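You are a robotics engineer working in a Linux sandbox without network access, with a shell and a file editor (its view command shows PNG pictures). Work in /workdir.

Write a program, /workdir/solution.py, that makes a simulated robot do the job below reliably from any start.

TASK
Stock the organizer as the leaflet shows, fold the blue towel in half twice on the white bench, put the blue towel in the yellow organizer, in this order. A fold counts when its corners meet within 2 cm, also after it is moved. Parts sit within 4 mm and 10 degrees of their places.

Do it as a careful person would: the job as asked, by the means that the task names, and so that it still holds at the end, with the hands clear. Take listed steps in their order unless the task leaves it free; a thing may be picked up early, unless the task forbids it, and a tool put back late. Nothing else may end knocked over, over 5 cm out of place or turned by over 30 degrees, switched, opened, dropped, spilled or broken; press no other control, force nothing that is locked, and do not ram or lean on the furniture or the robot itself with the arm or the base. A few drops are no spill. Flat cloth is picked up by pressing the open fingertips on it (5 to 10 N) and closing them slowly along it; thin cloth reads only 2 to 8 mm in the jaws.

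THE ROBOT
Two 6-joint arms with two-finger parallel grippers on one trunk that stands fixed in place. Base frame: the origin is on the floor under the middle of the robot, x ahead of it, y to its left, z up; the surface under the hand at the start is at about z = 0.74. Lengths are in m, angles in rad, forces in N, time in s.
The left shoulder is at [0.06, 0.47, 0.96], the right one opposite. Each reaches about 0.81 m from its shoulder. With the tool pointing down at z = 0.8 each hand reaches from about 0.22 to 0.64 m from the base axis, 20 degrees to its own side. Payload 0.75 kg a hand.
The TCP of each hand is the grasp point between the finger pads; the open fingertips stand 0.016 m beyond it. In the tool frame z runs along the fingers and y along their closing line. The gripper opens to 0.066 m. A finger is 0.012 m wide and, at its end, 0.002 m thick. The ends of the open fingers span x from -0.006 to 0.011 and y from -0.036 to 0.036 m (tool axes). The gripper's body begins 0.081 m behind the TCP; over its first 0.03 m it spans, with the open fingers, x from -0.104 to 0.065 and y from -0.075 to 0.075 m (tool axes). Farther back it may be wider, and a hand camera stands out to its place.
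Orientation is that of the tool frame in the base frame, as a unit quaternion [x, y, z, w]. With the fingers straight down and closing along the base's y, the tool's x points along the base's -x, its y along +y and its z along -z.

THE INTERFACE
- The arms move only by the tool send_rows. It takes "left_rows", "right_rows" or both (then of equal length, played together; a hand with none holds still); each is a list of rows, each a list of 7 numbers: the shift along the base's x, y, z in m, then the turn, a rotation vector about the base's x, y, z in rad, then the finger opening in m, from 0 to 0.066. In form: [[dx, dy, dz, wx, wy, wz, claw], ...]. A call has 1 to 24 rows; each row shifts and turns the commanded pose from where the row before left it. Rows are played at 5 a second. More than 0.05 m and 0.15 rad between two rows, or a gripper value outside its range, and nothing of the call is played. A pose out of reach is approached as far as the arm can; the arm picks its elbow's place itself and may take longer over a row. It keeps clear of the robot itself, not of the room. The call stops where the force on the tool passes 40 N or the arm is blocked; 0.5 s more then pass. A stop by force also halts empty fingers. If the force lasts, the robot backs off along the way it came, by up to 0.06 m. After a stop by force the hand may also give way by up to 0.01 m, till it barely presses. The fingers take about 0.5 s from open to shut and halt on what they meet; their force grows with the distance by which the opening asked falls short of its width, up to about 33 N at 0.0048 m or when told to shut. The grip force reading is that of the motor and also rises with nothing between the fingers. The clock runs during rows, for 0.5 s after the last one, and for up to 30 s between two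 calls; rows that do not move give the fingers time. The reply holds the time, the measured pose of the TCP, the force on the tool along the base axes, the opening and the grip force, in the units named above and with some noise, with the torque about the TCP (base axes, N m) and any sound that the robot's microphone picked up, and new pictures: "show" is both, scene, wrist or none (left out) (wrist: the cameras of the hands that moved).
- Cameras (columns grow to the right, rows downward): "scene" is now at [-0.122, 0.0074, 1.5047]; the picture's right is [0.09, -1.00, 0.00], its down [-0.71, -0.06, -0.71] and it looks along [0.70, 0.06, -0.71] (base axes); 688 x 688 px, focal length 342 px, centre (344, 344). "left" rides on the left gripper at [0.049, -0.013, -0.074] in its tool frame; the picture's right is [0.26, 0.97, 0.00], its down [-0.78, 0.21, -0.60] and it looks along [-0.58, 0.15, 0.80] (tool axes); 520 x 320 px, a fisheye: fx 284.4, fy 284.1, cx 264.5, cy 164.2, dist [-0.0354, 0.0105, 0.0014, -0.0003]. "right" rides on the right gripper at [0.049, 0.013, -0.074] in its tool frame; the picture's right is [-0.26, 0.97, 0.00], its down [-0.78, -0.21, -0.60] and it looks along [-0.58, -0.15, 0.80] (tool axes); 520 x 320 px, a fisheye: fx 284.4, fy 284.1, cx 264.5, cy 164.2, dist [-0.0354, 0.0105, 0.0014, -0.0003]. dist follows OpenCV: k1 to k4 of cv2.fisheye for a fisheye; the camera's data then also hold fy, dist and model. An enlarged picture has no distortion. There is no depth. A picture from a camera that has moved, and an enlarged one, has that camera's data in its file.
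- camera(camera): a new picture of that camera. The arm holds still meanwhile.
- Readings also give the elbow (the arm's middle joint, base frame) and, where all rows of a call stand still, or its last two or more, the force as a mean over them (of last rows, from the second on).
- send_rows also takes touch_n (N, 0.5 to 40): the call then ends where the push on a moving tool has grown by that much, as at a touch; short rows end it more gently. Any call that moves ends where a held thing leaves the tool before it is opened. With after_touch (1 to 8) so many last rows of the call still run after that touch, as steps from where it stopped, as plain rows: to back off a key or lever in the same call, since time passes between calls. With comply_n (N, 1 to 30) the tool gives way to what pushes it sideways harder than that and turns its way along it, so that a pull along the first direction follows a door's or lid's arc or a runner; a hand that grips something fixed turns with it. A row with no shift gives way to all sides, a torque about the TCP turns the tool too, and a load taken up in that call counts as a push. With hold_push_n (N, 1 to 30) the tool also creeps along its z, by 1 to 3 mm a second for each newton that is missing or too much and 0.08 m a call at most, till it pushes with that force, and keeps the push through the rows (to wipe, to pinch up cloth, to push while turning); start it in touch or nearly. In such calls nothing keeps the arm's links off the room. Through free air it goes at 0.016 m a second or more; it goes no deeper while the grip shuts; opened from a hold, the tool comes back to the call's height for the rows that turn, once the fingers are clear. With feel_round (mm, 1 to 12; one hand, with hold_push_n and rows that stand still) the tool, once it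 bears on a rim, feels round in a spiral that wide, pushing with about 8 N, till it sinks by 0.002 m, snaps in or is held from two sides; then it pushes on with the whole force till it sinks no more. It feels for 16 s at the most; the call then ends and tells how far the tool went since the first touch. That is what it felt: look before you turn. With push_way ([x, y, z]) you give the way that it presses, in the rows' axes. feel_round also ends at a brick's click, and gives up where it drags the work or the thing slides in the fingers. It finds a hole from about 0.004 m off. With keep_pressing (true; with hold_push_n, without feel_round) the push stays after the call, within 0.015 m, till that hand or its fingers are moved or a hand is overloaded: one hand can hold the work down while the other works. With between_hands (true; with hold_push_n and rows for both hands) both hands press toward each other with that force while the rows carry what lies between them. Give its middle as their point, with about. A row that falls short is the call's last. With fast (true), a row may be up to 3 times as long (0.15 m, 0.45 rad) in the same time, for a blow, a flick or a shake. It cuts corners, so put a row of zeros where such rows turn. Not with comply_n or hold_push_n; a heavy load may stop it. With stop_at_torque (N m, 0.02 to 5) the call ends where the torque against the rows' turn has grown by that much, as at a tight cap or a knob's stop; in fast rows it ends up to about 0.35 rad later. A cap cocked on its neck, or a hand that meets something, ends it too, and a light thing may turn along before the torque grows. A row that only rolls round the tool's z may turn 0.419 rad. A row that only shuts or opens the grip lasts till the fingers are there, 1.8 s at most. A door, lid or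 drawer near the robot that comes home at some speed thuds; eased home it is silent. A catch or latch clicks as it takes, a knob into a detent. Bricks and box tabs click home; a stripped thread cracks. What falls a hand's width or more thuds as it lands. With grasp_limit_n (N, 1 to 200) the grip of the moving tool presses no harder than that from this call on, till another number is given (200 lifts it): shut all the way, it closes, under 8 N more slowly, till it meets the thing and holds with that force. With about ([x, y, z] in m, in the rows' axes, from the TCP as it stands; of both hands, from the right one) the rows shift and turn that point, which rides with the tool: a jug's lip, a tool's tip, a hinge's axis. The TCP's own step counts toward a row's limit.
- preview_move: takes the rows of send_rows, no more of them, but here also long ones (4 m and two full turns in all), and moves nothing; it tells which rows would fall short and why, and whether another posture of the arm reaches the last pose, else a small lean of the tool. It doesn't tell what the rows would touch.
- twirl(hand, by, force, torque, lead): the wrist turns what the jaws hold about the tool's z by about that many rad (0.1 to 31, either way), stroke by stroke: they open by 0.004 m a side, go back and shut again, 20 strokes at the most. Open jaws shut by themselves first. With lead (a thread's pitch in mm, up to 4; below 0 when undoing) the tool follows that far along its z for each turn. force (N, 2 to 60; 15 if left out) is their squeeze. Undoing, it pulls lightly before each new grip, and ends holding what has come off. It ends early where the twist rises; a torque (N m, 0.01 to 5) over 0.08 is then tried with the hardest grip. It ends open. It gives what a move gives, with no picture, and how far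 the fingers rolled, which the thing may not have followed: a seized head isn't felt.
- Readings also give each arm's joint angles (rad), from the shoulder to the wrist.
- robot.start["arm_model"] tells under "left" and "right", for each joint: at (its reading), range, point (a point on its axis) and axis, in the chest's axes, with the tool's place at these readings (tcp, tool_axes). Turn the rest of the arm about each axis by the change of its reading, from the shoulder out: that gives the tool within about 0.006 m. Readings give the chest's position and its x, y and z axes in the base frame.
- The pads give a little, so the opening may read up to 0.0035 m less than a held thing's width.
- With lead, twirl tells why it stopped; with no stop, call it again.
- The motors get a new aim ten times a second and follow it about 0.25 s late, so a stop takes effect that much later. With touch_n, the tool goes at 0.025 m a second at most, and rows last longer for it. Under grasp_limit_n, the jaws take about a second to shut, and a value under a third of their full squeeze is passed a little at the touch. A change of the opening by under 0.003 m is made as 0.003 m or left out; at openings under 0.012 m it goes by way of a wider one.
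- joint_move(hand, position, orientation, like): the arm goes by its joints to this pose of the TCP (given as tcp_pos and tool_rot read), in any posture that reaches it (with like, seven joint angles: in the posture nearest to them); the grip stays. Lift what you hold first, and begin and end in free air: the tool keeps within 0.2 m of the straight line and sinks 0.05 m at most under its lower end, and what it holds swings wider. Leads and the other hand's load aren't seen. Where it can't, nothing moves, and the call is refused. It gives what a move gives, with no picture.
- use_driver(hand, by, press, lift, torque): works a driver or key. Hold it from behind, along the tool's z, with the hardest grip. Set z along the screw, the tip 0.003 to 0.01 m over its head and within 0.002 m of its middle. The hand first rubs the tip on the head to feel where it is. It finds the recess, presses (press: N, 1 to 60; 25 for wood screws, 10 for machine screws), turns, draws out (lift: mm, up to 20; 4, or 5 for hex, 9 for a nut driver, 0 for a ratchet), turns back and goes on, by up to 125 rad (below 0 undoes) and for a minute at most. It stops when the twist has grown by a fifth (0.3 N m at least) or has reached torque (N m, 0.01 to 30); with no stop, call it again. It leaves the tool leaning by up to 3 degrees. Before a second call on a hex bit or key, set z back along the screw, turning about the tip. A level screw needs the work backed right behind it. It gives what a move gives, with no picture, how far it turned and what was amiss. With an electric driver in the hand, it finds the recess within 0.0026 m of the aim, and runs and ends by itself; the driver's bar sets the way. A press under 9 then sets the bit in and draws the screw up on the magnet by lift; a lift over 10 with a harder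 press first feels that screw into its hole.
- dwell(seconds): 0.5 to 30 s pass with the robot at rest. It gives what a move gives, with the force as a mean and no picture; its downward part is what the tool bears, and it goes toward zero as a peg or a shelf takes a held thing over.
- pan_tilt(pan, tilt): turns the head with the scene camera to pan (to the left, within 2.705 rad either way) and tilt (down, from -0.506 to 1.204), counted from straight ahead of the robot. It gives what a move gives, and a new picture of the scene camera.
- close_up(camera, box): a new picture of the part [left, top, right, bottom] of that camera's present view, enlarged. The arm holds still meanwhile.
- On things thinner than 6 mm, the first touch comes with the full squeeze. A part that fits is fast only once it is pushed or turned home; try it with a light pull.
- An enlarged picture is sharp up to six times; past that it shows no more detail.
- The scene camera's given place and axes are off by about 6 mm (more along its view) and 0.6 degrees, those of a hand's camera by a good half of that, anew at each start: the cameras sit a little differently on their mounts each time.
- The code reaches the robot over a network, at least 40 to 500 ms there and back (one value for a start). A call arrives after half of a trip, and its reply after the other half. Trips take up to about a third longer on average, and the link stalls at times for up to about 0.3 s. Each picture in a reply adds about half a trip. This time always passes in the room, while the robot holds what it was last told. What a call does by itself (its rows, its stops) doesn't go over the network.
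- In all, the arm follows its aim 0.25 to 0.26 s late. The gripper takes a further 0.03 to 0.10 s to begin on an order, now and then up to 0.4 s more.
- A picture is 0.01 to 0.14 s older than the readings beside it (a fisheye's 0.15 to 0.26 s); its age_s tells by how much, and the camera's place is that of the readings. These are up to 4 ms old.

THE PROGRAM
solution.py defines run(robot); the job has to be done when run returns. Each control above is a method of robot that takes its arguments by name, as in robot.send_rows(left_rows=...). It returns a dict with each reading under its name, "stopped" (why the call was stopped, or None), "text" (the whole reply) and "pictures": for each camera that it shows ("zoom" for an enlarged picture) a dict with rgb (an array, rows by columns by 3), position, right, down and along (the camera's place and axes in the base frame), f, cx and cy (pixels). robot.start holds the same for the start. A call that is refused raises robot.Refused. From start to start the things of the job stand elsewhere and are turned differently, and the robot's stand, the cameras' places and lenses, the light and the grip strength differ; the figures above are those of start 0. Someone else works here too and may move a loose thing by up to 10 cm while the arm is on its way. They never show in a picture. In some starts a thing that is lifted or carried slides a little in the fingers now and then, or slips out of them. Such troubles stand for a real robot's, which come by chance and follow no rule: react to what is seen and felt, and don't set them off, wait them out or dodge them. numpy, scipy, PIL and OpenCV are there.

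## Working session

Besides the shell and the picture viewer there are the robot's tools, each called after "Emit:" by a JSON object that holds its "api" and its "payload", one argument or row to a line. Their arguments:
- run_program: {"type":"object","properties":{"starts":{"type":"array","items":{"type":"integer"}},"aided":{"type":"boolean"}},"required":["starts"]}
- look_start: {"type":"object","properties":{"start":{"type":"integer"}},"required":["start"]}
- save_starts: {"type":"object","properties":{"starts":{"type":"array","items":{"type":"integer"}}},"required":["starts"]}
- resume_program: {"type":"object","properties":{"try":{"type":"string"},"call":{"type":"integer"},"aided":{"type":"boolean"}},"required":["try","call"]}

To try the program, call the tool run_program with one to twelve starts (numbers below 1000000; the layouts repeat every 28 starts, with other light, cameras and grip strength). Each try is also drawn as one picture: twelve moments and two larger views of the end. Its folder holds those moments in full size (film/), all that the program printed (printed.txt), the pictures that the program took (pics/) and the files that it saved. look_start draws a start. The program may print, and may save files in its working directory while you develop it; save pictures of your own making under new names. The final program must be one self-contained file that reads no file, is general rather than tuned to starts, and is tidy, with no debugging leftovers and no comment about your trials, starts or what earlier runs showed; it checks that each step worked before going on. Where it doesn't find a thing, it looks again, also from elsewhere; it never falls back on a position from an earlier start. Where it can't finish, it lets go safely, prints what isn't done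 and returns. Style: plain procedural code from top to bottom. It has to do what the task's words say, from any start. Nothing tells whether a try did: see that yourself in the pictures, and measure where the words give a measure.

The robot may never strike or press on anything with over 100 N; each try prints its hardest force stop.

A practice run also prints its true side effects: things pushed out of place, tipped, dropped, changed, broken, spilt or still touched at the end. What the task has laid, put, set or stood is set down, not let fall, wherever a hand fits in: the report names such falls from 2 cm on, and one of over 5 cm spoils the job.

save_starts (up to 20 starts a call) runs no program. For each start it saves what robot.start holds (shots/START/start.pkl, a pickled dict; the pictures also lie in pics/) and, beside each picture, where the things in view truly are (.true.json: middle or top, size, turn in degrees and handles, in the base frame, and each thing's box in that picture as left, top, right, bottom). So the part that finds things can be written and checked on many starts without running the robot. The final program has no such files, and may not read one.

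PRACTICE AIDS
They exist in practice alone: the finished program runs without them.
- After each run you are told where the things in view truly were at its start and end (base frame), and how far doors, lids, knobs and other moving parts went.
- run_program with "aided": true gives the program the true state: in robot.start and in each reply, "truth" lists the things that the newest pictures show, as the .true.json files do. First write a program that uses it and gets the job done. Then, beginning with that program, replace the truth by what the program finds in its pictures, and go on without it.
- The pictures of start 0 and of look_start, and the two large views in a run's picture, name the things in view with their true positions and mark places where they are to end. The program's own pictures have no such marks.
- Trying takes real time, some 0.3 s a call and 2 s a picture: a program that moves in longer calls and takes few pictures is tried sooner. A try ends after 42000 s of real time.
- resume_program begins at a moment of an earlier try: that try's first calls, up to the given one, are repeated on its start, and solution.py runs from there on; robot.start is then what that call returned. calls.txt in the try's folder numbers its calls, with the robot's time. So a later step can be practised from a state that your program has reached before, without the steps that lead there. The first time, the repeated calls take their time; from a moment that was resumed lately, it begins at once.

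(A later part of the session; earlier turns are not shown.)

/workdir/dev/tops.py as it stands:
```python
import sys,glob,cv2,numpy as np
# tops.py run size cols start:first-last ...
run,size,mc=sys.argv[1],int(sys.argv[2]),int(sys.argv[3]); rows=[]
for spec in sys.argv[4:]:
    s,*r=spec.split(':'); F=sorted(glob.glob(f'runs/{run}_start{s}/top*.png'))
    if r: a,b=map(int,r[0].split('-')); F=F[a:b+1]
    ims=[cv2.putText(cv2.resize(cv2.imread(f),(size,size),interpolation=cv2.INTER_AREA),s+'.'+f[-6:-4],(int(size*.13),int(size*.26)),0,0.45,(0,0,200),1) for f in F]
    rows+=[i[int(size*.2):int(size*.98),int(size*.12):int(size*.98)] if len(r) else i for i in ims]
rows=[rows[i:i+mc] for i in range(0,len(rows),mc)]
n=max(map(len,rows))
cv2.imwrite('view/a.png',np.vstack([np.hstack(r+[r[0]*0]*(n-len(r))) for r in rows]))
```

View /workdir/view/a.png

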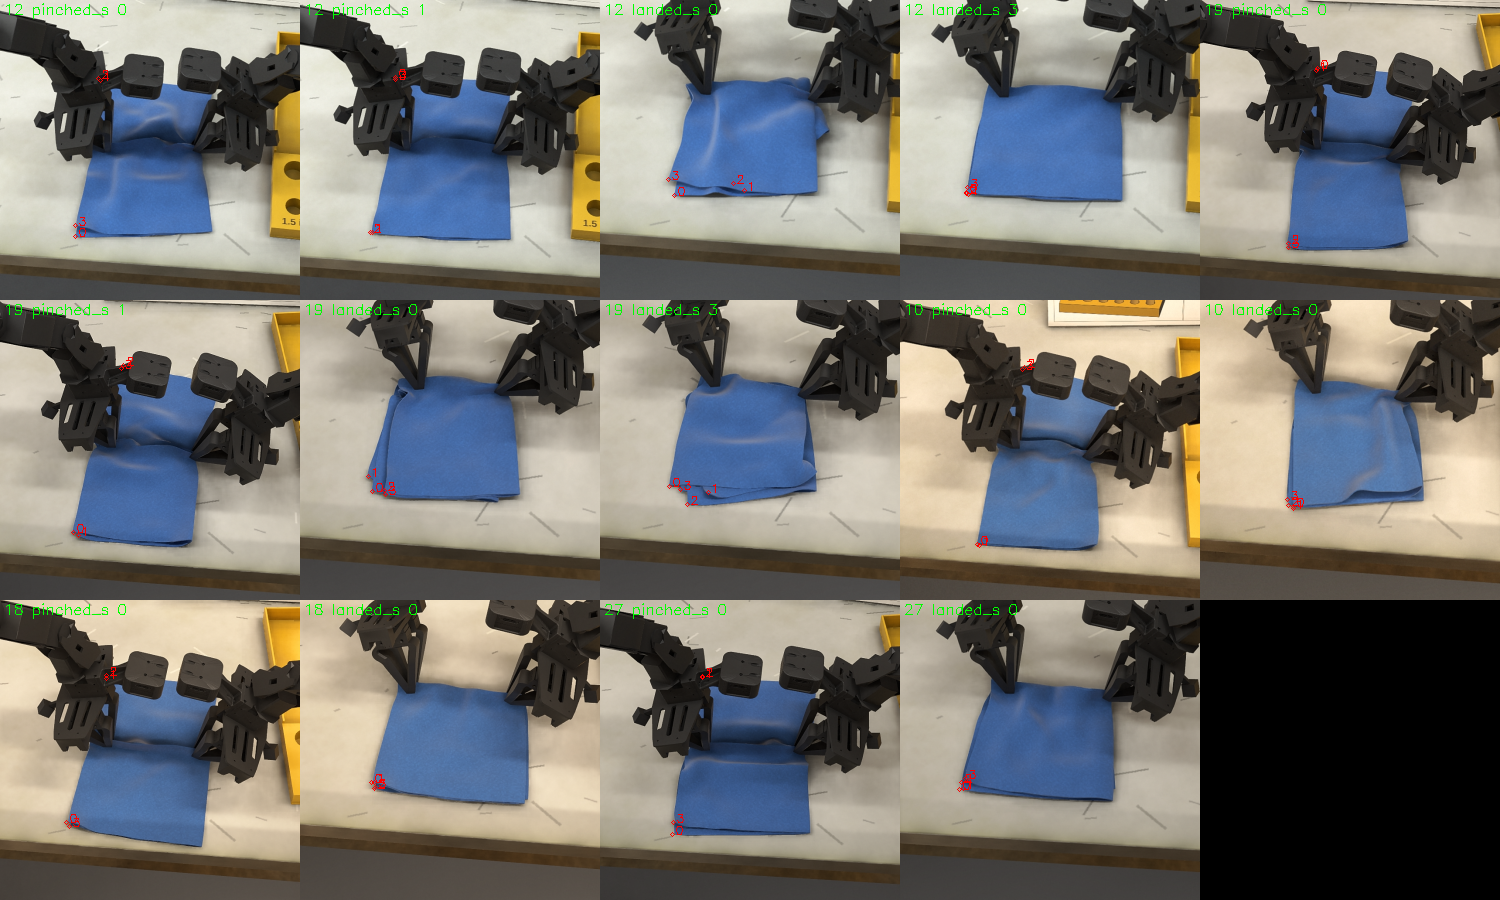

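```bash
cd /workdir; for r in 117 118; do for d in $(ls -d runs/${r}_start* | sort -V); do grep -E "first low|seed|middle 2|FOLD2|fit \[1, 0.5\]" $d/log.txt | awk -v s=${d##*/} '/fit/{fit=$0} /first/{f=$0} /seed/{sd=$3" "$4" "$5" "$6" "$7} /middle 2/{m=$0} /FOLD2/{sub(/.*middle 2/,"",m); sub(/.*first/,"",f); sub(/.*0.5\]/,"",fit); print s, "MAX",$4, "|", f, "|", sd, "|", m, "|", fit}'; done; done | sed 's/, /,/g' | cut -c1-260
```

```text
117_start5 MAX 83 |  low 333 top 329 near[0,3,2] far[-4,-3,2] | [564,160,741,542,163,|  [-3,-20,3] [-6,21,3] [0.26,0.72] [108] [150] [0.003,0.0048] |  ([146,340,146,336],[2,1,7,4],[2],[237,0])
117_start10 MAX 30 |  low 329 top 330 near[-3,6,4] far[-2,3,0] | [559,149,741,555,151,|  [-4,-20,3] [0,18,3] [0.26,0.72] [106] [144] [0.0031,0.0026] |  ([145,338,142,329],[6,3,5,0],[2],[228,11])
117_start11 MAX 14 |  low 323 top 324 near[-4,-2,7] far[-4,1,0] | [319,142,749,324,143,|  [0,-20,5] [-5,19,3] [0.26,0.7] [108] [146] [0.0034,0.0042] |  ([144,336,145,331],[4,1,8,3],[3],[305,-20])
117_start15 MAX 11 |  low 326 top 327 near[0,7,3] far[1,3,2] | [282,168,751,281,161,|  [-9,-20,2] [-2,22,3] [0.26,0.72] [100] [143] [0.0048,0.0031] |  ([142,337,144,331],[6,3,4,4],[2],[237,15])
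117_start15 MAX 43 |  low 292 top 291 near[-3,1,1] far[-4,1,9] | [273,175,741,518,186,|  [2,-25,16] [2,24,2] [0.26,0.6] [121] [169] [0.0034,0.0065] |  ([165,302,165,293],[9,3,2,5],[2],[239,3])
117_start16 MAX 162 |  low 328 top 324 near[3,3,2] far[-1,4,0] | [272,172,742,254,157,|  [-5,-21,5] [-3,20,3] [0.26,0.72] [107] [148] [0.0032,0.0032] |  ([143,328,148,333],[3,1,8,3],[3],[234,11])
117_start16 MAX 40 |  low 293 top 296 near[-1,5,1] far[2,1,3] | [268,185,742,497,199,|  [-5,-15,5] [5,19,3] [0.26,0.6] [131] [164] [0.0032,0.0042] |  ([166,306,163,295],[5,5,0,2],[2],[235,0])
117_start17 MAX 12 |  low 287 top 283 near[-3,4,3] far[-7,-5,13] | [512,179,741,272,174,|  [-3,-20,3] [4,19,2] [0.26,0.6] [126] [165] [0.0035,0.002] |  ([165,297,162,294],[6,3,5,4],[1],[238,1])
117_start17 MAX 16 |  low 296 top 289 near[1,3,0] far[-6,1,11] | [272,180,741,506,191,|  [-4,-20,3] [1,18,2] [0.26,0.6] [129] [166] [0.0035,0.0032] |  ([166,292,164,298],[1,1,1,5],[2],[249,1])
117_start20 MAX 21 |  low 328 top 325 near[1,5,5] far[-2,0,6] | [332,141,741,334,146,|  [-3,-20,3] [-6,18,3] [0.26,0.72] [107] [145] [0.0035,0.003] |  ([145,332,144,341],[8,2,7,5],[3],[315,-19])
117_start20 MAX 179 |  low 326 top 322 near[5,1,10] far[1,-1,11] | [612,167,748,628,156,|  [-4,-19,4] [-5,20,3] [0.26,0.72] [108] [148] [0.0022,0.0019] |  ([147,340,144,339],[4,2,1,7],[2],[313,-13])
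117_start22 MAX 12 |  low 296 top 292 near[8,7,2] far[4,2,3] | [515,180,746,278,202,|  [-3,-16,3] [-1,17,3] [0.26,0.6] [126] [159] [0.003,0.0021] |  ([163,298,165,301],[9,1,2,5],[2],[233,7])
117_start22 MAX 7 |  low 294 top 294 near[2,4,1] far[2,4,1] | [261,182,742,509,186,|  [-3,-17,3] [2,18,2] [0.26,0.6] [131] [167] [0.006,0.0054] |  ([164,296,165,299],[1,1,5,1],[1],[236,-1])
117_start25 MAX 20 |  low 289 top 290 near[6,5,5] far[7,1,1] | [552,172,742,318,187,|  [-4,-21,5] [0,20,3] [0.26,0.6] [125] [166] [0.0033,0.0034] |  ([164,299,166,299],[5,3,5,3],[3],[275,-12])
117_start25 MAX 18 |  low 288 top 289 near[-4,0,1] far[-3,-1,2] | [308,174,742,547,160,|  [-3,-19,4] [5,22,3] [0.26,0.6] [124] [165] [0.0032,0.0036] |  ([164,294,166,294],[1,1,7,0],[3],[275,-12])
118_start10 MAX 14 |  low 328 top 326 near[-2,2,2] far[-4,2,0] | low 284 top 280 near[0,3,2] |  [-4,-21,3] [-2,23,4] [0.26,0.72] [102] [146] [0.0031,0.0036] |  ([144,334,144,331],[6,2,8,0],[2],[236,8])
118_start12 MAX 82 |  low 293 top 290 near[4,0,14] far[1,3,2] | low 243 top 236 near[7,0,14] |  [-1,-21,4] [-1,22,3] [0.26,0.6] [124] [167] [0.0024,0.0031] |  ([165,298,167,295],[3,2,3,1],[2],[259,2])
118_start12 MAX 11 |  low 291 top 293 near[-5,2,5] far[-3,3,1] | low 244 top 239 near[-1,3,4] |  [-3,-20,4] [2,23,3] [0.26,0.6] [123] [166] [0.0032,0.0037] |  ([165,297,165,298],[2,1,7,2],[2],[257,8])
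118_start18 MAX 13 |  low 292 top 286 near[1,5,9] far[-5,-1,2] | low 240 top 233 near[1,5,10] |  [-3,-21,4] [1,21,3] [0.26,0.6] [123] [165] [0.0062,0.005] |  ([165,296,162,295],[2,2,4,8],[2],[241,5])
118_start19 MAX 31 |  low 329 top 319 near[6,4,1] far[-4,3,0] | low 285 top 275 near[6,3,0] |  [-2,-21,4] [-4,18,3] [0.26,0.72] [105] [144] [0.0049,0.0101] |  ([142,337,146,336],[8,2,10,4],[1],[239,10])
118_start27 MAX 16 |  low 294 top 291 near[7,0,11] far[4,0,2] | low 241 top 232 near[12,-1,10] |  [-2,-18,4] [3,19,3] [0.26,0.6] [128] [165] [0.0028,0.0063] |  ([165,302,163,299],[4,4,1,5],[1],[242,1])
```

```bash
cd /workdir; cat dev/p4_slide.py; cat dev/mock.py | head -80; cat dev/t27.py | head -60
```

```text
# ---------------------------------------------------------------- making room on the bench

ASIDE = {'left': (np.array([0.3, 0.6, 0.93]), tool(0.3)), 'right': (np.array([0.27, -0.47, 0.97]), tool(0.3))}
EASY_REACH = 0.56            # a more stretched arm reads its own friction as a high force
SPIN = 0.028                 # pushed this far (m) beside its centre of mass, the organizer turns by 1 rad per m


def cross(a, b):
    return a[..., 0] * b[..., 1] - a[..., 1] * b[..., 0]


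def low_tip(axes):
    """The lowest point of the fingertips, in the tool's axes."""
    return np.stack(np.broadcast_arrays(0.002 + 0.006 * np.clip(-axes[..., 2, 0] / 0.1, -1, 1), 0, TIP), -1)


def strain(hand, positions, axes):
    return np.maximum(norm(positions - HAND * axes[..., 2] - SHOULDER[hand]) - EASY_REACH, 0)


def stand_aside(robot):
    """Takes the empty hands out of the scene camera's view of the bench's middle."""
    for _ in range(2):
        paths = {}
        for hand in ARM:
            position, axes = tcp(hand)
            if norm(position - ASIDE[hand][0]) > 0.04 and 'tip' not in ARM[hand]:
                clear = position + max(0.92 - position[2], 0) * (UP - 0.5 * axes[:, 2] * [1, 1, 0]), axes
                paths[hand] = line(hand, (position, axes), clear, 0.048) + line(hand, clear, ASIDE[hand], 0.048)
        if paths:
            follow(robot, paths)


def organizer_weight():
    """The organizer's centre of mass, in its own axes."""
    seated = in_state('seated')
    masses = np.array([0.5] + [140 * nipple['radius'] * nipple['length'] for nipple in seated])
    return masses @ ([(-0.035, 0)] + [nipple['place'] for nipple in seated]) / masses.sum()


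def possible_pushes():
    """Pushes with the open fingertips on each side of the organizer. Yields their poses and the organizer's along them."""
    weight, gone = organizer_weight(), np.arange(0, 0.42, 0.003)
    for side in np.arange(4) * np.pi / 2:
        normal, across = heading(side), heading(side + np.pi / 2)
        half = HALF_ORGANIZER @ np.abs(across) - 0.042
        for place in np.r_[np.linspace(-half, half, 9), weight @ across + np.array([-0.012, 0, 0.012])]:
            yaws = ORGANIZER['pose'][2] + gone * (weight @ across - place) / SPIN
            centres = on_organizer(weight, 0)[:2] + 0.003 * (np.cumsum(heading(yaws + side), 1).T - heading(yaws[0] + side))
            poses = np.column_stack([centres - rot_z(yaws)[:, :2, :2] @ weight, yaws])
            touches = on_organizer(place * across - HALF_ORGANIZER * normal, BENCH + 0.006, poses)
            steps = np.unique(np.searchsorted(np.cumsum(norm(np.diff(touches, axis=0))), np.arange(0, 0.4, 0.014))[:-1])
            for lean in (0.5, 0.8):
                axes = tool(yaws[steps] + side, lean)
                yield touches[steps] - np.einsum('nij,nj->ni', axes, low_tip(axes)), axes, poses[steps]


def best_push(cost):
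    """The hand and the path of the push that lowers a cost of the organizer's pose the most, or None."""
    corners, heights = organizer_corners(), widened(height_map(), 0.004)
    room = min(leaflet_gap(corners).min() - 0.005, 0.015), min(bench_margin(corners).min() - 0.003, -0.03)
    best = (cost(ORGANIZER['pose'][None])[0] - 0.012, None)
    for positions, axes, poses in possible_pushes():
        corners, start = organizer_corners(poses), positions[0] - 0.022 * unit(axes[0, :, 2] * [1, 1, 0])
        doubt = 0.025 * np.abs(poses[:, 2] - poses[0, 2])
        free = (leaflet_gap(corners).min(1) > room[0] + doubt) & (bench_margin(corners).min(1) > room[1] + doubt)
        crowded = max(sunk(heights, gripper_points(OPEN), start, axes[0]), 0)
        for hand in ARM:
            fine = np.cumprod(free & reaches(hand, positions, axes) & reaches(hand, start, axes[0])) > 0
            costs = cost(poses) + doubt + 0.3 * (strain(hand, positions, axes) + crowded) + 10 * ~fine
            if costs.min() < best[0] and leaflet_gap(start - 0.15 * axes[0, :, 2]) > 0.06:
                best = (costs.min(), (hand, [(start, axes[0])] + list(zip(positions, axes))[:np.argmin(costs) + 1], poses[np.argmin(costs)]))
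    return best[1]


def find_organizer_again(robot, near):
    stand_aside(robot)
    for half in (0.3, 0.45):
        pose = find_organizer(scene_look(robot, near, half))
        if pose is not None:
            return place_organizer(pose)
    raise GiveUp('the organizer is not to be seen')


def slide_organizer(robot, cost, enough, tries):
    """Pushes the organizer till the cost of its pose is low enough. Returns the poses that it was pushed from."""
    left_behind = []
    for _ in range(tries):
        push = best_push(cost) if cost(ORGANIZER['pose'][None])[0] > enough else None
        if push is None:
            break
        hand, path, expected = push
        if travel(robot, hand, path[0], height_map(), grip=OPEN):
            left_behind.append(ORGANIZER['pose'])
            follow(robot, {hand: path[1:]})
            log('  pushed', hand, mm(tcp(hand)[0] - path[0][0]), mm(tcp(hand)[0] - path[-1][0]), ARM[hand]['force'])
            position, axes = tcp(hand)
            move(robot, hand, position - 0.025 * axes[:, 2], axes)
        before = ORGANIZER['pose']  #dev
        find_organizer_again(robot, (ORGANIZER['pose'][:2] + expected[:2]) / 2)
        log('  slid', mm(ORGANIZER['pose'] - before), 'of', mm(expected - before), 'now', ORGANIZER['pose'], 'left', mm(organizer_corners()[:, 1].max()))
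    return left_behind


def make_room(robot):
    """Slides the organizer to the right, so that both hands reach the free part of the bench. Returns the way back."""
    def cost(poses):
        in_the_way = np.maximum(organizer_corners(poses)[..., 1].max(1) + 0.09, 0)
        too_far = np.maximum(poses[:, 0] + TRAY[0] * np.cos(poses[:, 2]) - 0.57, 0)
        return in_the_way * (1 + np.abs(wrap(4 * poses[:, 2])) / 3) + 0.5 * too_far

    return slide_organizer(robot, cost, 0.05, 5)[::-1]


def slide_back(robot, way_back):
    """Slides the organizer back through these poses. Tells whether it ends near the last."""
    for goal in way_back:
        def cost(poses):
            return norm(poses[:, :2] - goal[:2]) + 0.12 * np.abs(wrap(poses[:, 2] - goal[2]))

        slide_organizer(robot, cost, 0.03, 4 if goal is way_back[-1] else 1)
    return not way_back or cost(ORGANIZER['pose'][None])[0] < 0.05
# mock.py start : dry-runs solution.py with a kinematic robot and stored pictures (catches python errors / row limits)
import sys,os,pickle,json,runpy,copy,glob,numpy as np,cv2
from scipy.spatial.transform import Rotation as Rot
s=int(sys.argv[1]); S=pickle.load(open(f'/workdir/shots/{s}/start.pkl','rb'))
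S['truth']=json.load(open(f'/workdir/shots/{s}/pics/000_scene.true.json'))['things']+[{'name':'yellow organizer','top':[0.5,0,0.744],'yaw':-90}]
class Refused(Exception): pass
class Robot:
    Refused=Refused
    def __init__(s):
        s.start=S; s.t=0; s.n=0; s.pics=0
        s.P={h:[np.array(S[h+'_tcp_pos']),Rot.from_quat(S[h+'_tool_rot']),0.066] for h in('left','right')}
    def reply(s,show=()):
        s.n+=1
        if s.n>3000: raise SystemExit('too many calls')
        r={k:v for k,v in S.items() if k!='pictures'}; r.update(time=s.t,stopped=None,text='',pictures={})
        for h,(p,R,g) in s.P.items(): r.update({h+'_tcp_pos':list(p),h+'_tool_rot':list(R.as_quat()),h+'_grip_width':max(g,float(os.environ.get('W',0.002)))})
        for c in show:
            P=dict(S['pictures'][c]); s.pics+=1
            if c!='scene':
                M=s.P[c][1]*Rot.from_quat(S[c+'_tool_rot']).inv()
                P['position']=s.P[c][0]+M.apply(np.array(P['position'])-S[c+'_tcp_pos'])
                for k in('right','down','along'): P[k]=M.apply(np.array(P[k]))
            r['pictures'][c]=P
        return r
    def send_rows(s,left_rows=None,right_rows=None,show=None,fast=False,**kw):
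        bad=set(kw)-{'touch_n','hold_push_n','feel_round','grasp_limit_n','comply_n','push_way','after_touch','about','keep_pressing'}; assert not bad,bad
        json.dumps([left_rows,right_rows,kw]); hs=[]
        for h,rows in(('left',left_rows),('right',right_rows)):
            if rows is None: continue
            assert 1<=len(rows)<=24; hs.append(h); k=3 if fast else 1
            for r in rows:
                assert np.linalg.norm(r[:3])<=0.05*k and np.linalg.norm(r[3:6])<=0.15*k and 0<=r[6]<=0.066,r
                s.P[h]=[s.P[h][0]+r[:3],Rot.from_rotvec(r[3:6])*s.P[h][1],r[6]]
            n=len(rows)
        s.t+=0.2*n+0.8
        return s.reply({None:[],'none':[],'wrist':hs,'scene':['scene'],'both':hs+['scene']}[show])
    def pan_tilt(s,pan,tilt): return s.reply(['scene'])
    def camera(s,camera): return s.reply([camera])
    def preview_move(s,**k): return {"text":"ok"}
    def dwell(s,seconds): s.t+=seconds; return s.reply()
    def close_up(s,camera,box):
        P=s.reply([camera])['pictures'][camera]; l,t,r,b=box; assert r>l>=0 and b>t>=0,box
        N=688 if camera=='scene' else 520; k=N/max(r-l,b-t)
        P['rgb']=cv2.resize(P['rgb'][t:b,l:r],None,fx=k,fy=k,interpolation=cv2.INTER_CUBIC); P.update(f=P['f']*k,cx=(P['cx']-l)*k,cy=(P['cy']-t)*k); P.pop('dist',None); P.pop('fy',None)
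        return {'pictures':{'zoom':P},'stopped':None,'text':'','truth':S['truth']}
d=f'/tmp/mock/999_start{s}'; os.system(f'rm -rf {d}; mkdir -p {d}'); os.chdir(d)
R=Robot(); runpy.run_path('/workdir/solution.py')['run'](R); print('mock ok: calls',R.n,'sim s',round(R.t),'pics',R.pics)

def rect(x0, y0, x1, y1, turn=0):
    P = np.array([(x0, y0), (x1, y0), (x1, y1), (x0, y1)]); P = P.mean(0) + (P - P.mean(0)) @ rot_z(turn)[:2, :2].T
    return np.vstack([np.linspace(a, b, int(norm(a - b) / 0.002), endpoint=False) for a, b in zip(P, np.roll(P, -1, 0))])
def run(robot):
    global look_at_towel, corner_in, shove, wheel, edge_in
    resumed(robot, '066_start0/top00.pkl'); D = pickle.load(open('/workdir/runs/066_start0/top00.pkl', 'rb'))
    for h in ARM: ARM[h]['camera'] = mounted(hand_view(robot, h), tcp(h))
    E = float(os.environ['E']); TOP['edges'] = TOP['edges'].copy(); TOP['edges'][0] = E; LEAFLET['pose'] = LEAFLET['pose'] + [max(E - 0.255, 0), 0, 0]
    for n in NIPPLES: n.update(state='seated', middle=seat_of(n), axis=UP)
    TOP['towel'] = False; TOP['heights'] = widened(height_map(), 0.012); global pair_gap; pair_gap = lambda: 0; PAR.update(open1=0.05,open2=0.058,push1=13,push2=20)
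    b, l = np.roll(SIDES, int(os.environ['S'])); x, y = fold_corner(); S = {'now': rect(x, y, x + l, y + b)}
    def look_at_towel(robot):
        stand_aside(robot); TOWEL['camera'] = D['cam']; return S['now']
    _shove, _wheel = shove, wheel
    def shove(robot, point, end, turn, level=CLOTH):
        ok = _shove(robot, point, end, turn, level)
        if ok: S['now'] = end + (S['now'] - point) @ rot_z(turn)[:2, :2].T
        return ok
    def wheel(robot, middle, axis, half, place, turn):
        ok = _wheel(robot, middle, axis, half, place, turn); log('WHEEL', ok)
        if ok: S['now'] = place + (S['now'] - middle) @ rot_z(turn)[:2, :2].T
        return ok
    def after(name, now):
        f = globals()[name]
        def g(*a, **k): log('==', name); r = f(*a, **k); S['now'] = now(); return r
        globals()[name] = g
    _fa = fold_across; global_ = globals()
    def fa(robot, pair, length, layers):
        log('== fold', layers); r = _fa(robot, pair, length, layers); m = TOWEL['middle']; w = edge_length(pair)
        S['now'] = rect(m[0] - length / 4, m[1] - w / 2, m[0] + length / 4, m[1] + w / 2); return r
    global_['fold_across'] = fa
    after('draw_into_tray', lambda: rect(0.48, -0.31, 0.65, -0.16))
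    corner_in = lambda cam, corner, w=0: corner['point'] + 0.002
    edge_in = lambda *a: -0.003
    _sa = spread_at; global_['spread_at'] = lambda *a: np.minimum(_sa(*a), 0.002)
    keep = look_at_towel(robot)
    def poly(P): P = np.array(P); return np.vstack([np.linspace(a, b, int(norm(a - b) / 0.002), endpoint=False) for a, b in zip(P, np.roll(P, -1, 0))])
    _te = take_end
    def te(robot, hand, way, turn):
        p = tips('left' if hand == 'right' else 'right')[:2]; s = SIDE[hand]; S['diag'] = not way[0]
        S['now'] = poly([(p[0], p[1]), (p[0], p[1] + 0.42), (p[0] - 0.22, p[1] + 0.2)] if way[0] else [p + (0, 0.21 * s), p + (-0.07 * s, 0.12 * s), p, p + (0.07 * s, 0.12 * s)])
        r = _te(robot, hand, way, turn); log('== end', hand, r, mm(tips('left') if 'tip' in ARM['left'] else 0), mm(tips('right') if 'tip' in ARM['right'] else 0)); return r
    global_['take_end'] = te
    _ht = hang_taut
    def ht(robot):
        r = _ht(robot)
        if not S.get('diag'): lead_cloth(robot, {'left': [[*(tips('right') + [0, 0.28, 0]), ARM['left']['yaw']]]})
        return r
    global_['hang_taut'] = ht
    log('== pair'); open_towel(robot, keep); look_at_towel(robot); TOWEL['pairs'] = 3
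    log('== hang'); open_towel(robot, keep); look_at_towel(robot); S['now'] = keep
    log('FOLDED', fold_towel(robot)); log('PUT', put_towel_in(robot)); log('STILL', folded_in_tray(robot)); log('UNDO'); open_towel(robot, S['now'])
_fo = follow
def follow(robot, paths, grip=None, **o):
    if len(paths) == 2:
        n = max(map(len, paths.values())); P = [p + p[-1:] * (n - len(p)) for p in (paths['left'], paths['right'])]; g = list(map(hands_gap, *P))
        if min(g) < 0.022: log('      PATHGAP', mm(min(g)), mm(paths['left'][-1][0]), mm(paths['right'][-1][0]))
    return _fo(robot, paths, grip, **o)
```

```bash
cd /workdir; cat dev/x_resume.py; cat dev/x_towel.py; cat dev/b.sh; grep -n "def reaches" -A22 dev/p1_core.py; grep -E "slid|pushed" runs/118_start{9,6,13,21}/log.txt | cut -c1-200
```

```text
def resumed(robot, dumpfile):
    note(robot.start); note(robot.dwell(seconds=0.5))
    A,S,V=pickle.load(open('/workdir/cache/cal%d.pkl'%start_no(),'rb')); SCENE.update(S)
    for h in ARM: ARM[h]['error']=A[h]['error']; ARM[h]['fingers']=A[h]['fingers']; ARM[h]['grip']=min(ARM[h]['width'],OPEN)
    SCENE['picture']=note(robot.camera(camera='scene'))['pictures']['scene']
    D=pickle.load(open('/workdir/runs/'+dumpfile,'rb')); TOP.update(D['top']); ORGANIZER.update(D['org']); LEAFLET.update(D['leaf'])
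    WHITE.update(scene=white_of(SCENE['bench']), left=white_of(V['left']), right=white_of(V['right']))
    OFFS.append((D['tc'][0]-np.array(D['truth']['own_corners'])[0])[:2]); TOWEL['middle']=D['tc'].mean(0)[:2]
    for n in NIPPLES: n.update(state='seated', middle=seat_of(n), axis=UP)
    TOP['towel'] = False; TOP['heights'] = widened(height_map(), 0.012)
def peek(robot, tag, hands=(), half=0.2, at_=None):
    p = np.mean([tcp(h)[0] for h in hands], 0) - [0, 0, 0.03] if at_ is None else at_
    dump(scene_zoom(robot, p, half), tag + '_s')
    for h in hands: dump(hand_view(robot, h), tag + '_' + h[0])
    log('  ', tag, mm(tc()) if 'blue towel' in TRUTH else '', [ARM[h]['width'] for h in hands], true_gaps())
def tell(robot, corner, tag, hands):
    def rel(p): return str(mm((p[:2] - corner[:2]) @ rot_z(corner[2])[:2, :2]) + mm(p[2] - BENCH)).replace(' ', '')
    dump(scene_zoom(robot, on_organizer((-0.06, -0.07), CLOTH + 0.02, corner), 0.17), tag + '_s')
    for h in hands: dump(hand_view(robot, h), tag + '_' + h[0])
    log('      ' + tag, *[rel(tips(h)) for h in ARM if 'tip' in ARM[h]], '|', *[rel(p) for p in (tc() if 'blue towel' in TRUTH else [])])
def spread4():
    if 'blue towel' not in TRUTH: return ''
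    T = tc(); return 'MAX %d' % (1e3 * norm(T[:, None] - T).max())
def from_above(robot, outline, tag, hand='left'):
    middle = at(box_of(outline)[0], CLOTH); yaw = bearing(middle - SHOULDER[hand]); axes = tool(yaw, -0.3)
    mount = ARM[hand]['camera']; position = middle + [0, 0, 0.27] - 0.08 * at(heading(yaw), 0) - axes @ mount['pos']
    while not reaches(hand, position, axes) and position[0] > 0.2:
        position = position - 0.01 * at(heading(yaw), 0); axes = rot(-0.035 * at(heading(yaw + np.pi / 2), 0)) @ axes
    move(robot, hand, position, axes, 0.048, grip=OPEN); dump(hand_view(robot, hand), tag + '_above')
def look_away(robot): robot.pan_tilt(pan=0.0, tilt=-0.5)
def corner_dumps(robot, tag):
    if 'blue towel' not in TRUTH: return
    T = tc(); done = []
    for p in T[np.argsort(T[:, 2])]:
        if any(norm(p - q) < 0.1 for q in done): continue
        done.append(p); dump(scene_zoom(robot, at(p[:2] + 0.02 * unit(TOWEL['middle'] - p[:2]), CLOTH), 0.065), tag)
def pair_gap():
    T = tc(); D = norm(T[:, None] - T) + np.eye(4); return D.min(1).max()
def inspect(robot, point, inward, tag, hands, side=False):
    for hand in hands:
        mount = ARM[hand]['camera']; P = at(point + 0.012 * heading(inward), CLOTH + 0.004); out = bearing(P - SHOULDER[hand]); opts = []
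        for yaw in out + np.arange(-2.2, 2.21, 0.2):
            for lean in np.arange(-0.3, 0.71, 0.1):
                axes = tool(yaw, lean); pos = P - axes @ (mount['pos'] + 0.155 * rays(mount, np.array([264., 85])))
                if reaches(hand, pos, axes, 0.57) and pos[2] > BENCH + 0.06: opts.append((0.3 * abs(wrap(yaw - inward)) + abs(lean + 0.1), pos, axes))
        if not opts: continue
        _, pos, axes = min(opts, key=lambda o: o[0])
        move_through(robot, hand, [(at(pos, 0.9), axes), (pos, axes)], 0.048, grip=OPEN); dump(hand_view(robot, hand), tag + '_top')
        for k, (yaw, lean) in enumerate(((inward + 0.5, 0.85), (inward, 0.5)) if side else ()):
            axes = tool(yaw, lean); pos = at(point - 0.03 * heading(yaw), BENCH + 0.04)
            if reaches(hand, pos, axes): move(robot, hand, pos, axes, 0.048); dump(hand_view(robot, hand), tag + '_low%d' % k)
            else: log('   no low view', k)
        return

def mm(v, d=0): return ((np.asarray(v) * 1e3).round(d) if d else (np.asarray(v) * 1e3).round().astype(int)).ravel().tolist()
OFFS = []
def tc(): return corners() + (at(np.median(OFFS, 0), 0) if OFFS else 0)
def learn_offset(outline):
    C = outline_corners(outline)
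    for p in corners():
        c = min(C, key=lambda c: norm(c['point'] - p[:2]))
        if p[2] < 0.7425 and abs(c['angle'] - 1.57) < 0.3 and norm(c['point'] - p[:2]) < 0.018: OFFS.append(c['point'] - 0.001 * c['inward'] - p[:2])
def nearest_true(p):
    if 'blue towel' not in TRUTH: return ''
    k = np.argmin(norm(tc() - p)); return 'c%d%s' % (k, str(mm(tc()[k] - p)).replace(' ', ''))
def true_gaps():
    if 'blue towel' not in TRUTH: return ''
    T = tc(); return ' '.join('%d-%d%s' % (j, i, str(mm(T[j] - T[i])).replace(' ', '')) for i in range(4) for j in range(4) if (T[i][2], i) < (T[j][2], j) and norm(T[i] - T[j]) < 0.07)
def snap(tag,arrows=(),mid=(0.52,0.2),half=0.33):
    cam=TOWEL['camera']; g=level_grid(mid,half,0.001,0.743); im=sample(cam,g)[::-1,::-1,::-1].copy()
    px=lambda q:(int((mid[1]+half-q[1])*1e3),int((mid[0]+half-q[0])*1e3)); T=TRUTH.get('blue towel')
    for k,p in enumerate(tc() if T else []):
        u=px(on_level(cam['pos'],unit(p-cam['pos']),0.743))
        cv2.circle(im,u,3,(0,0,255),1); cv2.putText(im,'%d:%d'%(k,round((p[2]-0.74)*1e3)),(u[0]+5,u[1]),0,0.7,(0,0,255),2)
    for a,b in arrows: cv2.arrowedLine(im,px(a),px(b),(0,160,0),2,tipLength=0.08)
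    cv2.putText(im,'s%d.%d %s'%(start_no(),SHOT[0],tag),(5,36),0,1.2,(0,100,0),3)
    cv2.imwrite('top%02d.png'%SHOT[0],im); dump(cam,tag,'top%02d.pkl'%SHOT[0]); SHOT[0]+=1
    log('TOP',SHOT[0]-1,tag,T and T['lies_open'],T and mm(tc()))
def dump(cam,tag,fn=None,**more):
    if fn is None: fn='w%03d_%s.pkl'%(KEPT[0],tag); KEPT[0]+=1
    T=TRUTH.get('blue towel')
    pickle.dump(dict(more,arm={h:{k:v for k,v in ARM[h].items() if k in ('tip','yaw','lean','pitch','inner','grip','slack')} for h in ARM},cam=cam,tag=tag,truth=T,tc=T and tc(),top={k:v for k,v in TOP.items() if k not in ("towel","heights")},org=dict(ORGANIZER),leaf=dict(LEAFLET),pose={h:tcp(h) for h in ARM},tips={h:tips(h) for h in ARM if 'tip' in ARM[h]}),open(fn,'wb'))
def wide(robot, tag, z=0.9):
    cam = scene_zoom(robot, at(fold_corner() + [0.07, 0.16], z), 0.25); dump(cam, tag); log('  ', tag, mm(tc()) if 'blue towel' in TRUTH else '', [ARM[h]['width'] for h in ARM], true_gaps())
#!/bin/bash
# b.sh expfile... : build solution.py from the parts + dev helpers + experiment
cd /workdir; cat dev/p[0-8]_*.py dev/x_*.py > solution.py; for f in "$@"; do cat dev/$f >> solution.py; done
112:def reaches(hand, position, axes, reach=REACH):
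113-    span = norm(position - HAND * axes[..., 2] - SHOULDER[hand])
114-    q = np.abs(inverse(hand, position, axes))
115-    return (0.16 < span) & (span < reach) & (q[..., 3] < 1.6) & (0.25 < q[..., 4]) & (q[..., 4] < 2.08) & (q[..., 5] < 2.9)
116-
117-
118-def joint_error(q, error):
119-    """How far the joints truly are from their readings: an offset each, and a sag under the arm's weight."""
120-    upper, fore, hand = np.sin([q[1] + BEND, q[1] + q[2], q[1] + q[2] + q[4]])
121-    sag = error[12:14] * [(upper + 0.7 * fore + 0.15 * hand) / 1.5 - 0.8, fore + 0.2 * hand - 1]
122-    return error[:6] + [0, sag[0], sag[1], 0, 0, 0]
123-
124-
125-def true_pose(hand, read, error):
126-    q = inverse(hand, *read)
127-    return forward(hand, q + joint_error(q, error))
128-
129-
130-def read_joints(hand, pose):
131-    """The joint readings at which the tool truly has this pose."""
132-    q, error = inverse(hand, *pose), ARM[hand]['error']
133-    return q - joint_error(q - joint_error(q, error), error)
134-
runs/118_start9/log.txt:19   pushed left [-7, -9, -1] [116, 294, -1] [-10.    2.7   6. ]
runs/118_start9/log.txt:25   slid [0, 0, 1] of [-43, -271, 424] now [0.5663 0.002  1.2551] left [199]
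runs/118_start9/log.txt:38   pushed left [-110, -291, -4] [12, 12, -4] [-16.2  26.7  10. ]
runs/118_start9/log.txt:43   slid [-44, -271, 441] of [-42, -271, 424] now [ 0.522  -0.2691  1.6958] left [-89]
runs/118_start6/log.txt:22   pushed left [21, -232, -1] [10, 13, -1] [-21.5  20.3   8.3]
runs/118_start6/log.txt:27   slid [25, -226, 114] of [26, -220, 95] now [ 0.5728 -0.2115  1.7682] left [-25]
runs/118_start13/log.txt:22   pushed left [34, -230, -4] [10, 13, -4] [-20.3  20.9   5.1]
runs/118_start13/log.txt:27   slid [21, -220, 4] of [22, -221, 0] now [ 0.5706 -0.1755  0.1025] left [-31]
runs/118_start13/log.txt:36   pushed left [3, -83, -7] [6, 8, -7] [-18.6  24.3   6.9]
runs/118_start13/log.txt:42   slid [9, -57, 133] of [9, -55, 123] now [ 0.5801 -0.2327  0.2355] left [-70]
runs/118_start13/log.txt:50   pushed right [-1, -50, -2] [-8, 12, -2] [12.8 23.6 -5.6]
runs/118_start13/log.txt:55   slid [9, -30, 84] of [9, -32, 74] now [ 0.5894 -0.2632  0.3194] left [-90]
runs/118_start21/log.txt:19   pushed left [27, -241, -3] [11, 17, -3] [-20.3  19.2   7.1]
runs/118_start21/log.txt:25   slid [19, -228, 19] of [15, -237, 0] now [ 0.5784 -0.1581  0.08  ] left [-17]
runs/118_start21/log.txt:33   pushed left [2, -94, -3] [7, 10, -3] [-14.8  20.8   8.4]
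runs/118_start21/log.txt:38   slid [6, -64, 168] of [10, -66, 147] now [ 0.5843 -0.2224  0.2475] left [-58]
runs/118_start21/log.txt:46   pushed right [-2, -81, -3] [-9, 8, -3] [ 6.2 17.3 -7.1]
runs/118_start21/log.txt:50   slid [10, -44, 191] of [15, -43, 160] now [ 0.5947 -0.2667  0.439 ] left [-81]
```

```bash
cd /workdir; python3 dev/tops.py 118 330 6 9:9-18 13:18-23 21:14-21; sed -n '/TOP 13 turned/,+22p' runs/118_start9/log.txt | cut -c1-200
```

```text
544 TOP 13 turned 0.52 [345, 130, 741, 359, 135, 750, 684, 92, 745, 679, 94, 741]
544   TURNED 1-0[14,5,9] 2-3[5,-2,4] True
544    wheel (np.float64(0.033339012761887526), np.float64(0.6518711634931998), np.float64(1.437269326890648)) -0.13352699990424843 0.10352699990424843
553     down ([3, -1, -1], [-4, -8, -1]) ([0, 2, -2], [6, 0, 5])
556    wheeled ([-3, -14, -1], array([-20.5,  11.6,  14.4])) ([5, 8, 0], array([-10.2, -14.7,  13.5]))
565    fit [1, 0.5] ([144, 335, 145, 332], [11, 4, 2, 4], [2], [344, -32])
565 TOP 14 turned 0.52 [340, 108, 741, 353, 114, 750, 677, 121, 744, 671, 123, 741]
565   TURNED 1-0[13,6,9] 2-3[6,-2,3] True
565    wheel (np.float64(0.042432352153762405), np.float64(0.816034851456051), np.float64(1.6014330148534992)) 0.030636688058602705 -0.0606366880586027
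576     down ([1, 0, -2], [-8, -3, 2]) ([1, 2, -2], [4, -3, 1])
578    wheeled ([1, -4, 0], array([-17.5,  11.7,  14.2])) ([7, 7, 0], array([ -7.8, -15.7,  17.5]))
587    fit [1, 0.5] ([144, 336, 146, 332], [11, 3, 2, 4], [2], [343, -28])
587 TOP 15 turned 0.49 [341, 112, 741, 354, 117, 750, 679, 119, 744, 672, 121, 741]
587   TURNED 1-0[13,5,9] 2-3[7,-2,3] True
587    wheel (np.float64(0.04230693056441619), np.float64(0.8010135549106278), np.float64(1.5864117183080761)) 0.015615391513179509 -0.045615391513179504
595     down ([0, -3, -2], [-10, -4, -2]) ([1, 2, -2], [10, -6, 2])
597    wheeled ([1, -6, 0], array([-10.9,   7.5,  12.3])) ([7, 2, 0], array([ -8.9, -16.3,  10.1]))
607    fit [1, 0.5] ([145, 335, 146, 333], [9, 3, 2, 5], [2], [347, -33])
607 TOP 16 turned 0.51 [341, 107, 741, 352, 113, 750, 678, 120, 744, 672, 122, 741]
607   TURNED 1-0[11,6,9] 2-3[6,-2,3] True
607 LOOK area 0.49
607 TOP 17 hang 0.00 0.51 [341, 107, 741, 352, 113, 750, 678, 120, 744, 672, 122, 741]
615     down ([2, -2, -3], [-9, -10, 1])
```

View /workdir/view/a.png

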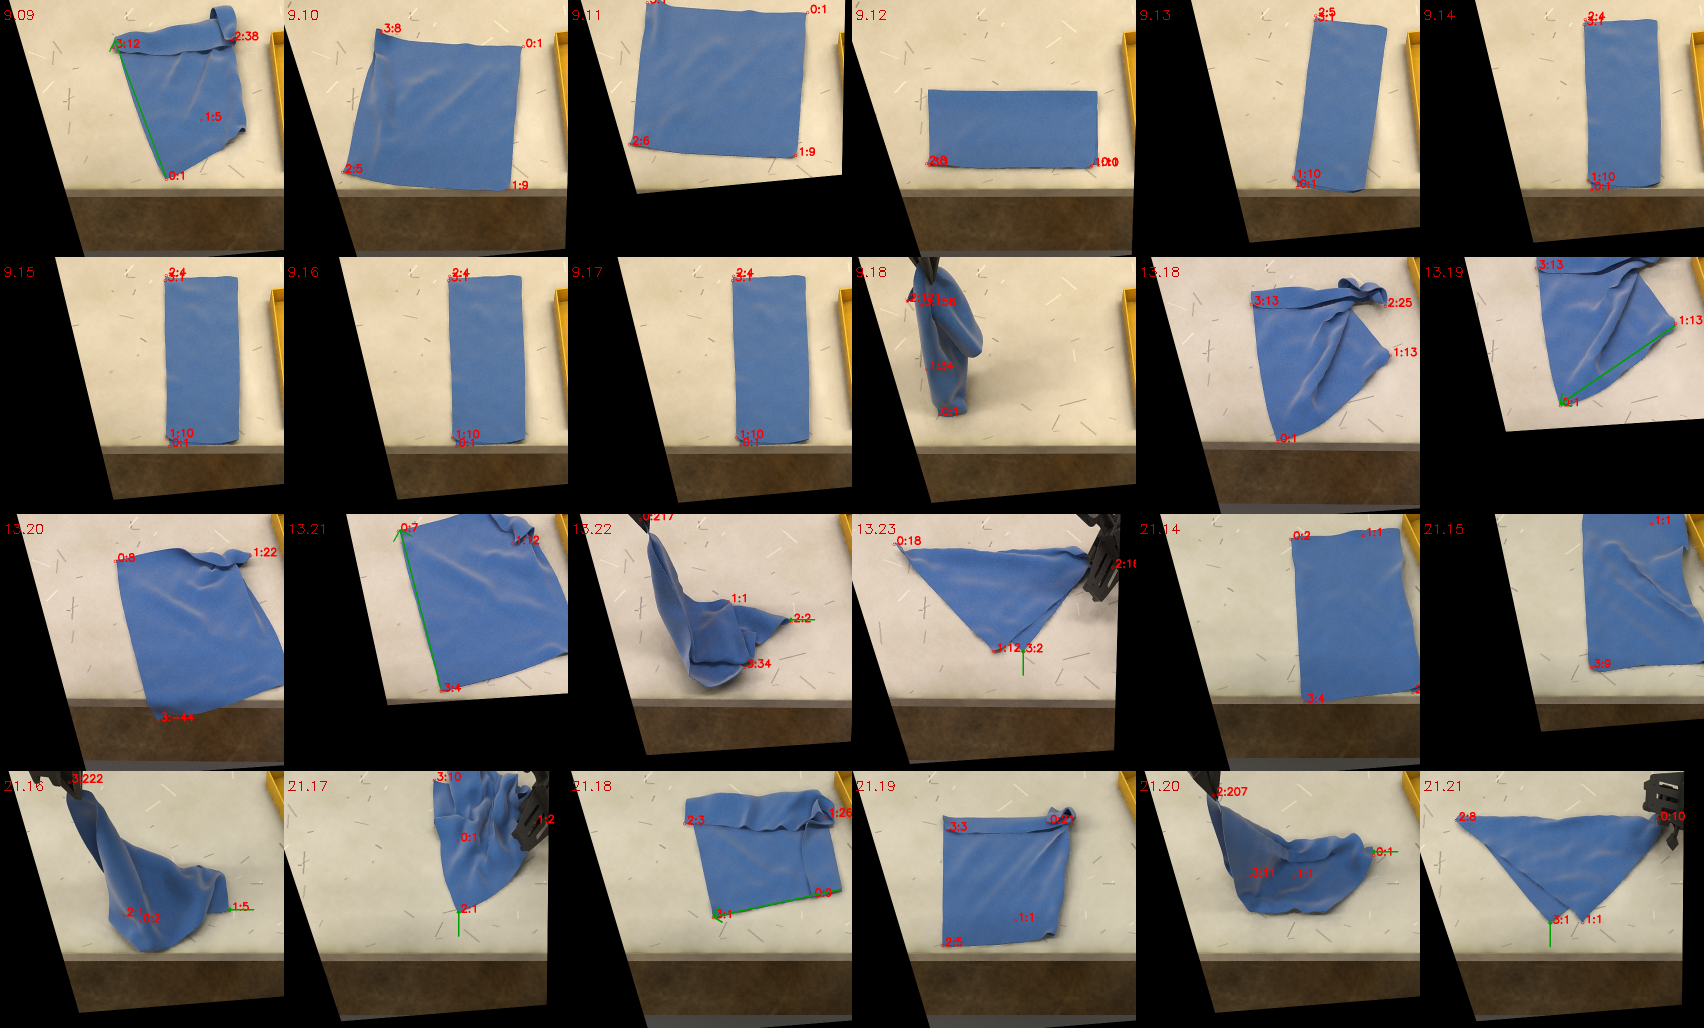

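```bash
cd /workdir; sed -n '/TOP 18 /,/TOP 19 /p' runs/118_start21/log.txt | cut -c1-200; sed -n '/TOP 8 /,/TOP 10 /p' runs/118_start9/log.txt | cut -c1-200; python3 dev/mm.py 117 6 300 14:laid_s 11:laid_s 20:laid_s:0,1,2,3,4 25:laid_s:0,1,2
```

```text
728 TOP 18 pair 0.84 0.6 [463, -37, 749, 606, -62, 766, 613, 218, 743, 426, 162, 741]
732    nip right seen [-2, -1] effort 0.25 c0[-17,60,7]
734     down ([4, 2, 0], [7, -11, 3])
742     rubbed ([491, -83, 743], 0.003)
742     closed ('right', 0.0029, 'c0[-34,34,10]')
749    nip left seen [-1, 0] effort 0.00 c3[0,1,-1]
751     down ([0, 0, 0], [0, -5, 2])
758     rubbed ([431, 142, 743], 0.0027)
759     closed ('left', 0.0026, 'c3[-1,0,-1]')
768    taut [266] [0.0029, 0.0027] c3[-1,-2,-2] c0[-1,15,36]
782   STOP row 4 (right hand): the force on the tool passed its limit at 40 N (the [-9.9, 4.3, 2.8] [6.4, 5.0, -1.7]
792 LOOK area 0.62
792 TOP 19 hang 0.29 0.64 [598, 59, 761, 420, 125, 741, 368, 269, 745, 600, 261, 743]
345 TOP 8 end 0.49 [629, 359, 761, 525, 209, 741, 595, -44, 751, 432, 105, 745]
351    nip left seen [-1, -2] effort 0.00 c3[-2,0,3]
353     down ([1, -1, 0], [4, -1, -7])
362     rubbed ([448, 101, 742], 0.0017)
363     closed ('left', 0.0017, 'c3[-3,5,20]')
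373    taut [239] [0.0018, 0.0026] c3[5,3,24] c2[-29,-9,14]
396 LOOK area 0.59
396 TOP 9 pair 0.45 0.59 [361, 120, 741, 476, 48, 745, 604, -11, 778, 615, 223, 752]
402    nip right seen [2, 2] effort 0.56 c0[-3,-1,-1]
404     down ([2, 2, -1], [8, -7, 5])
412     rubbed ([376, 127, 741], 0.0022)
413     closed ('right', 0.0022, 'c0[-4,-5,0]')
418    nip left seen [0, -3] effort 0.28 c3[-32,1,10]
420     down ([4, -2, -1], [-3, -12, 4])
428     rubbed ([625, 213, 741], 0.0029)
429     closed ('left', 0.0014, 'c3[-26,-8,11]')
440    taut [294] [0.0014, 0.003] c3[4,-29,8] c0[2,-8,3]
452   STOP row 4 (right hand): the force on the tool passed its limit at 40 N (the [-7.1, 3.2, 1.1] [-16.0, -15.6, 3.6]
463 LOOK area 0.91
463    half [0, 3] [329] ([10, 11], [9]) [306]
463 TOP 10 pull 0.00 0.93 [627, -27, 741, 337, 2, 749, 373, 333, 745, 650, 256, 748]
```

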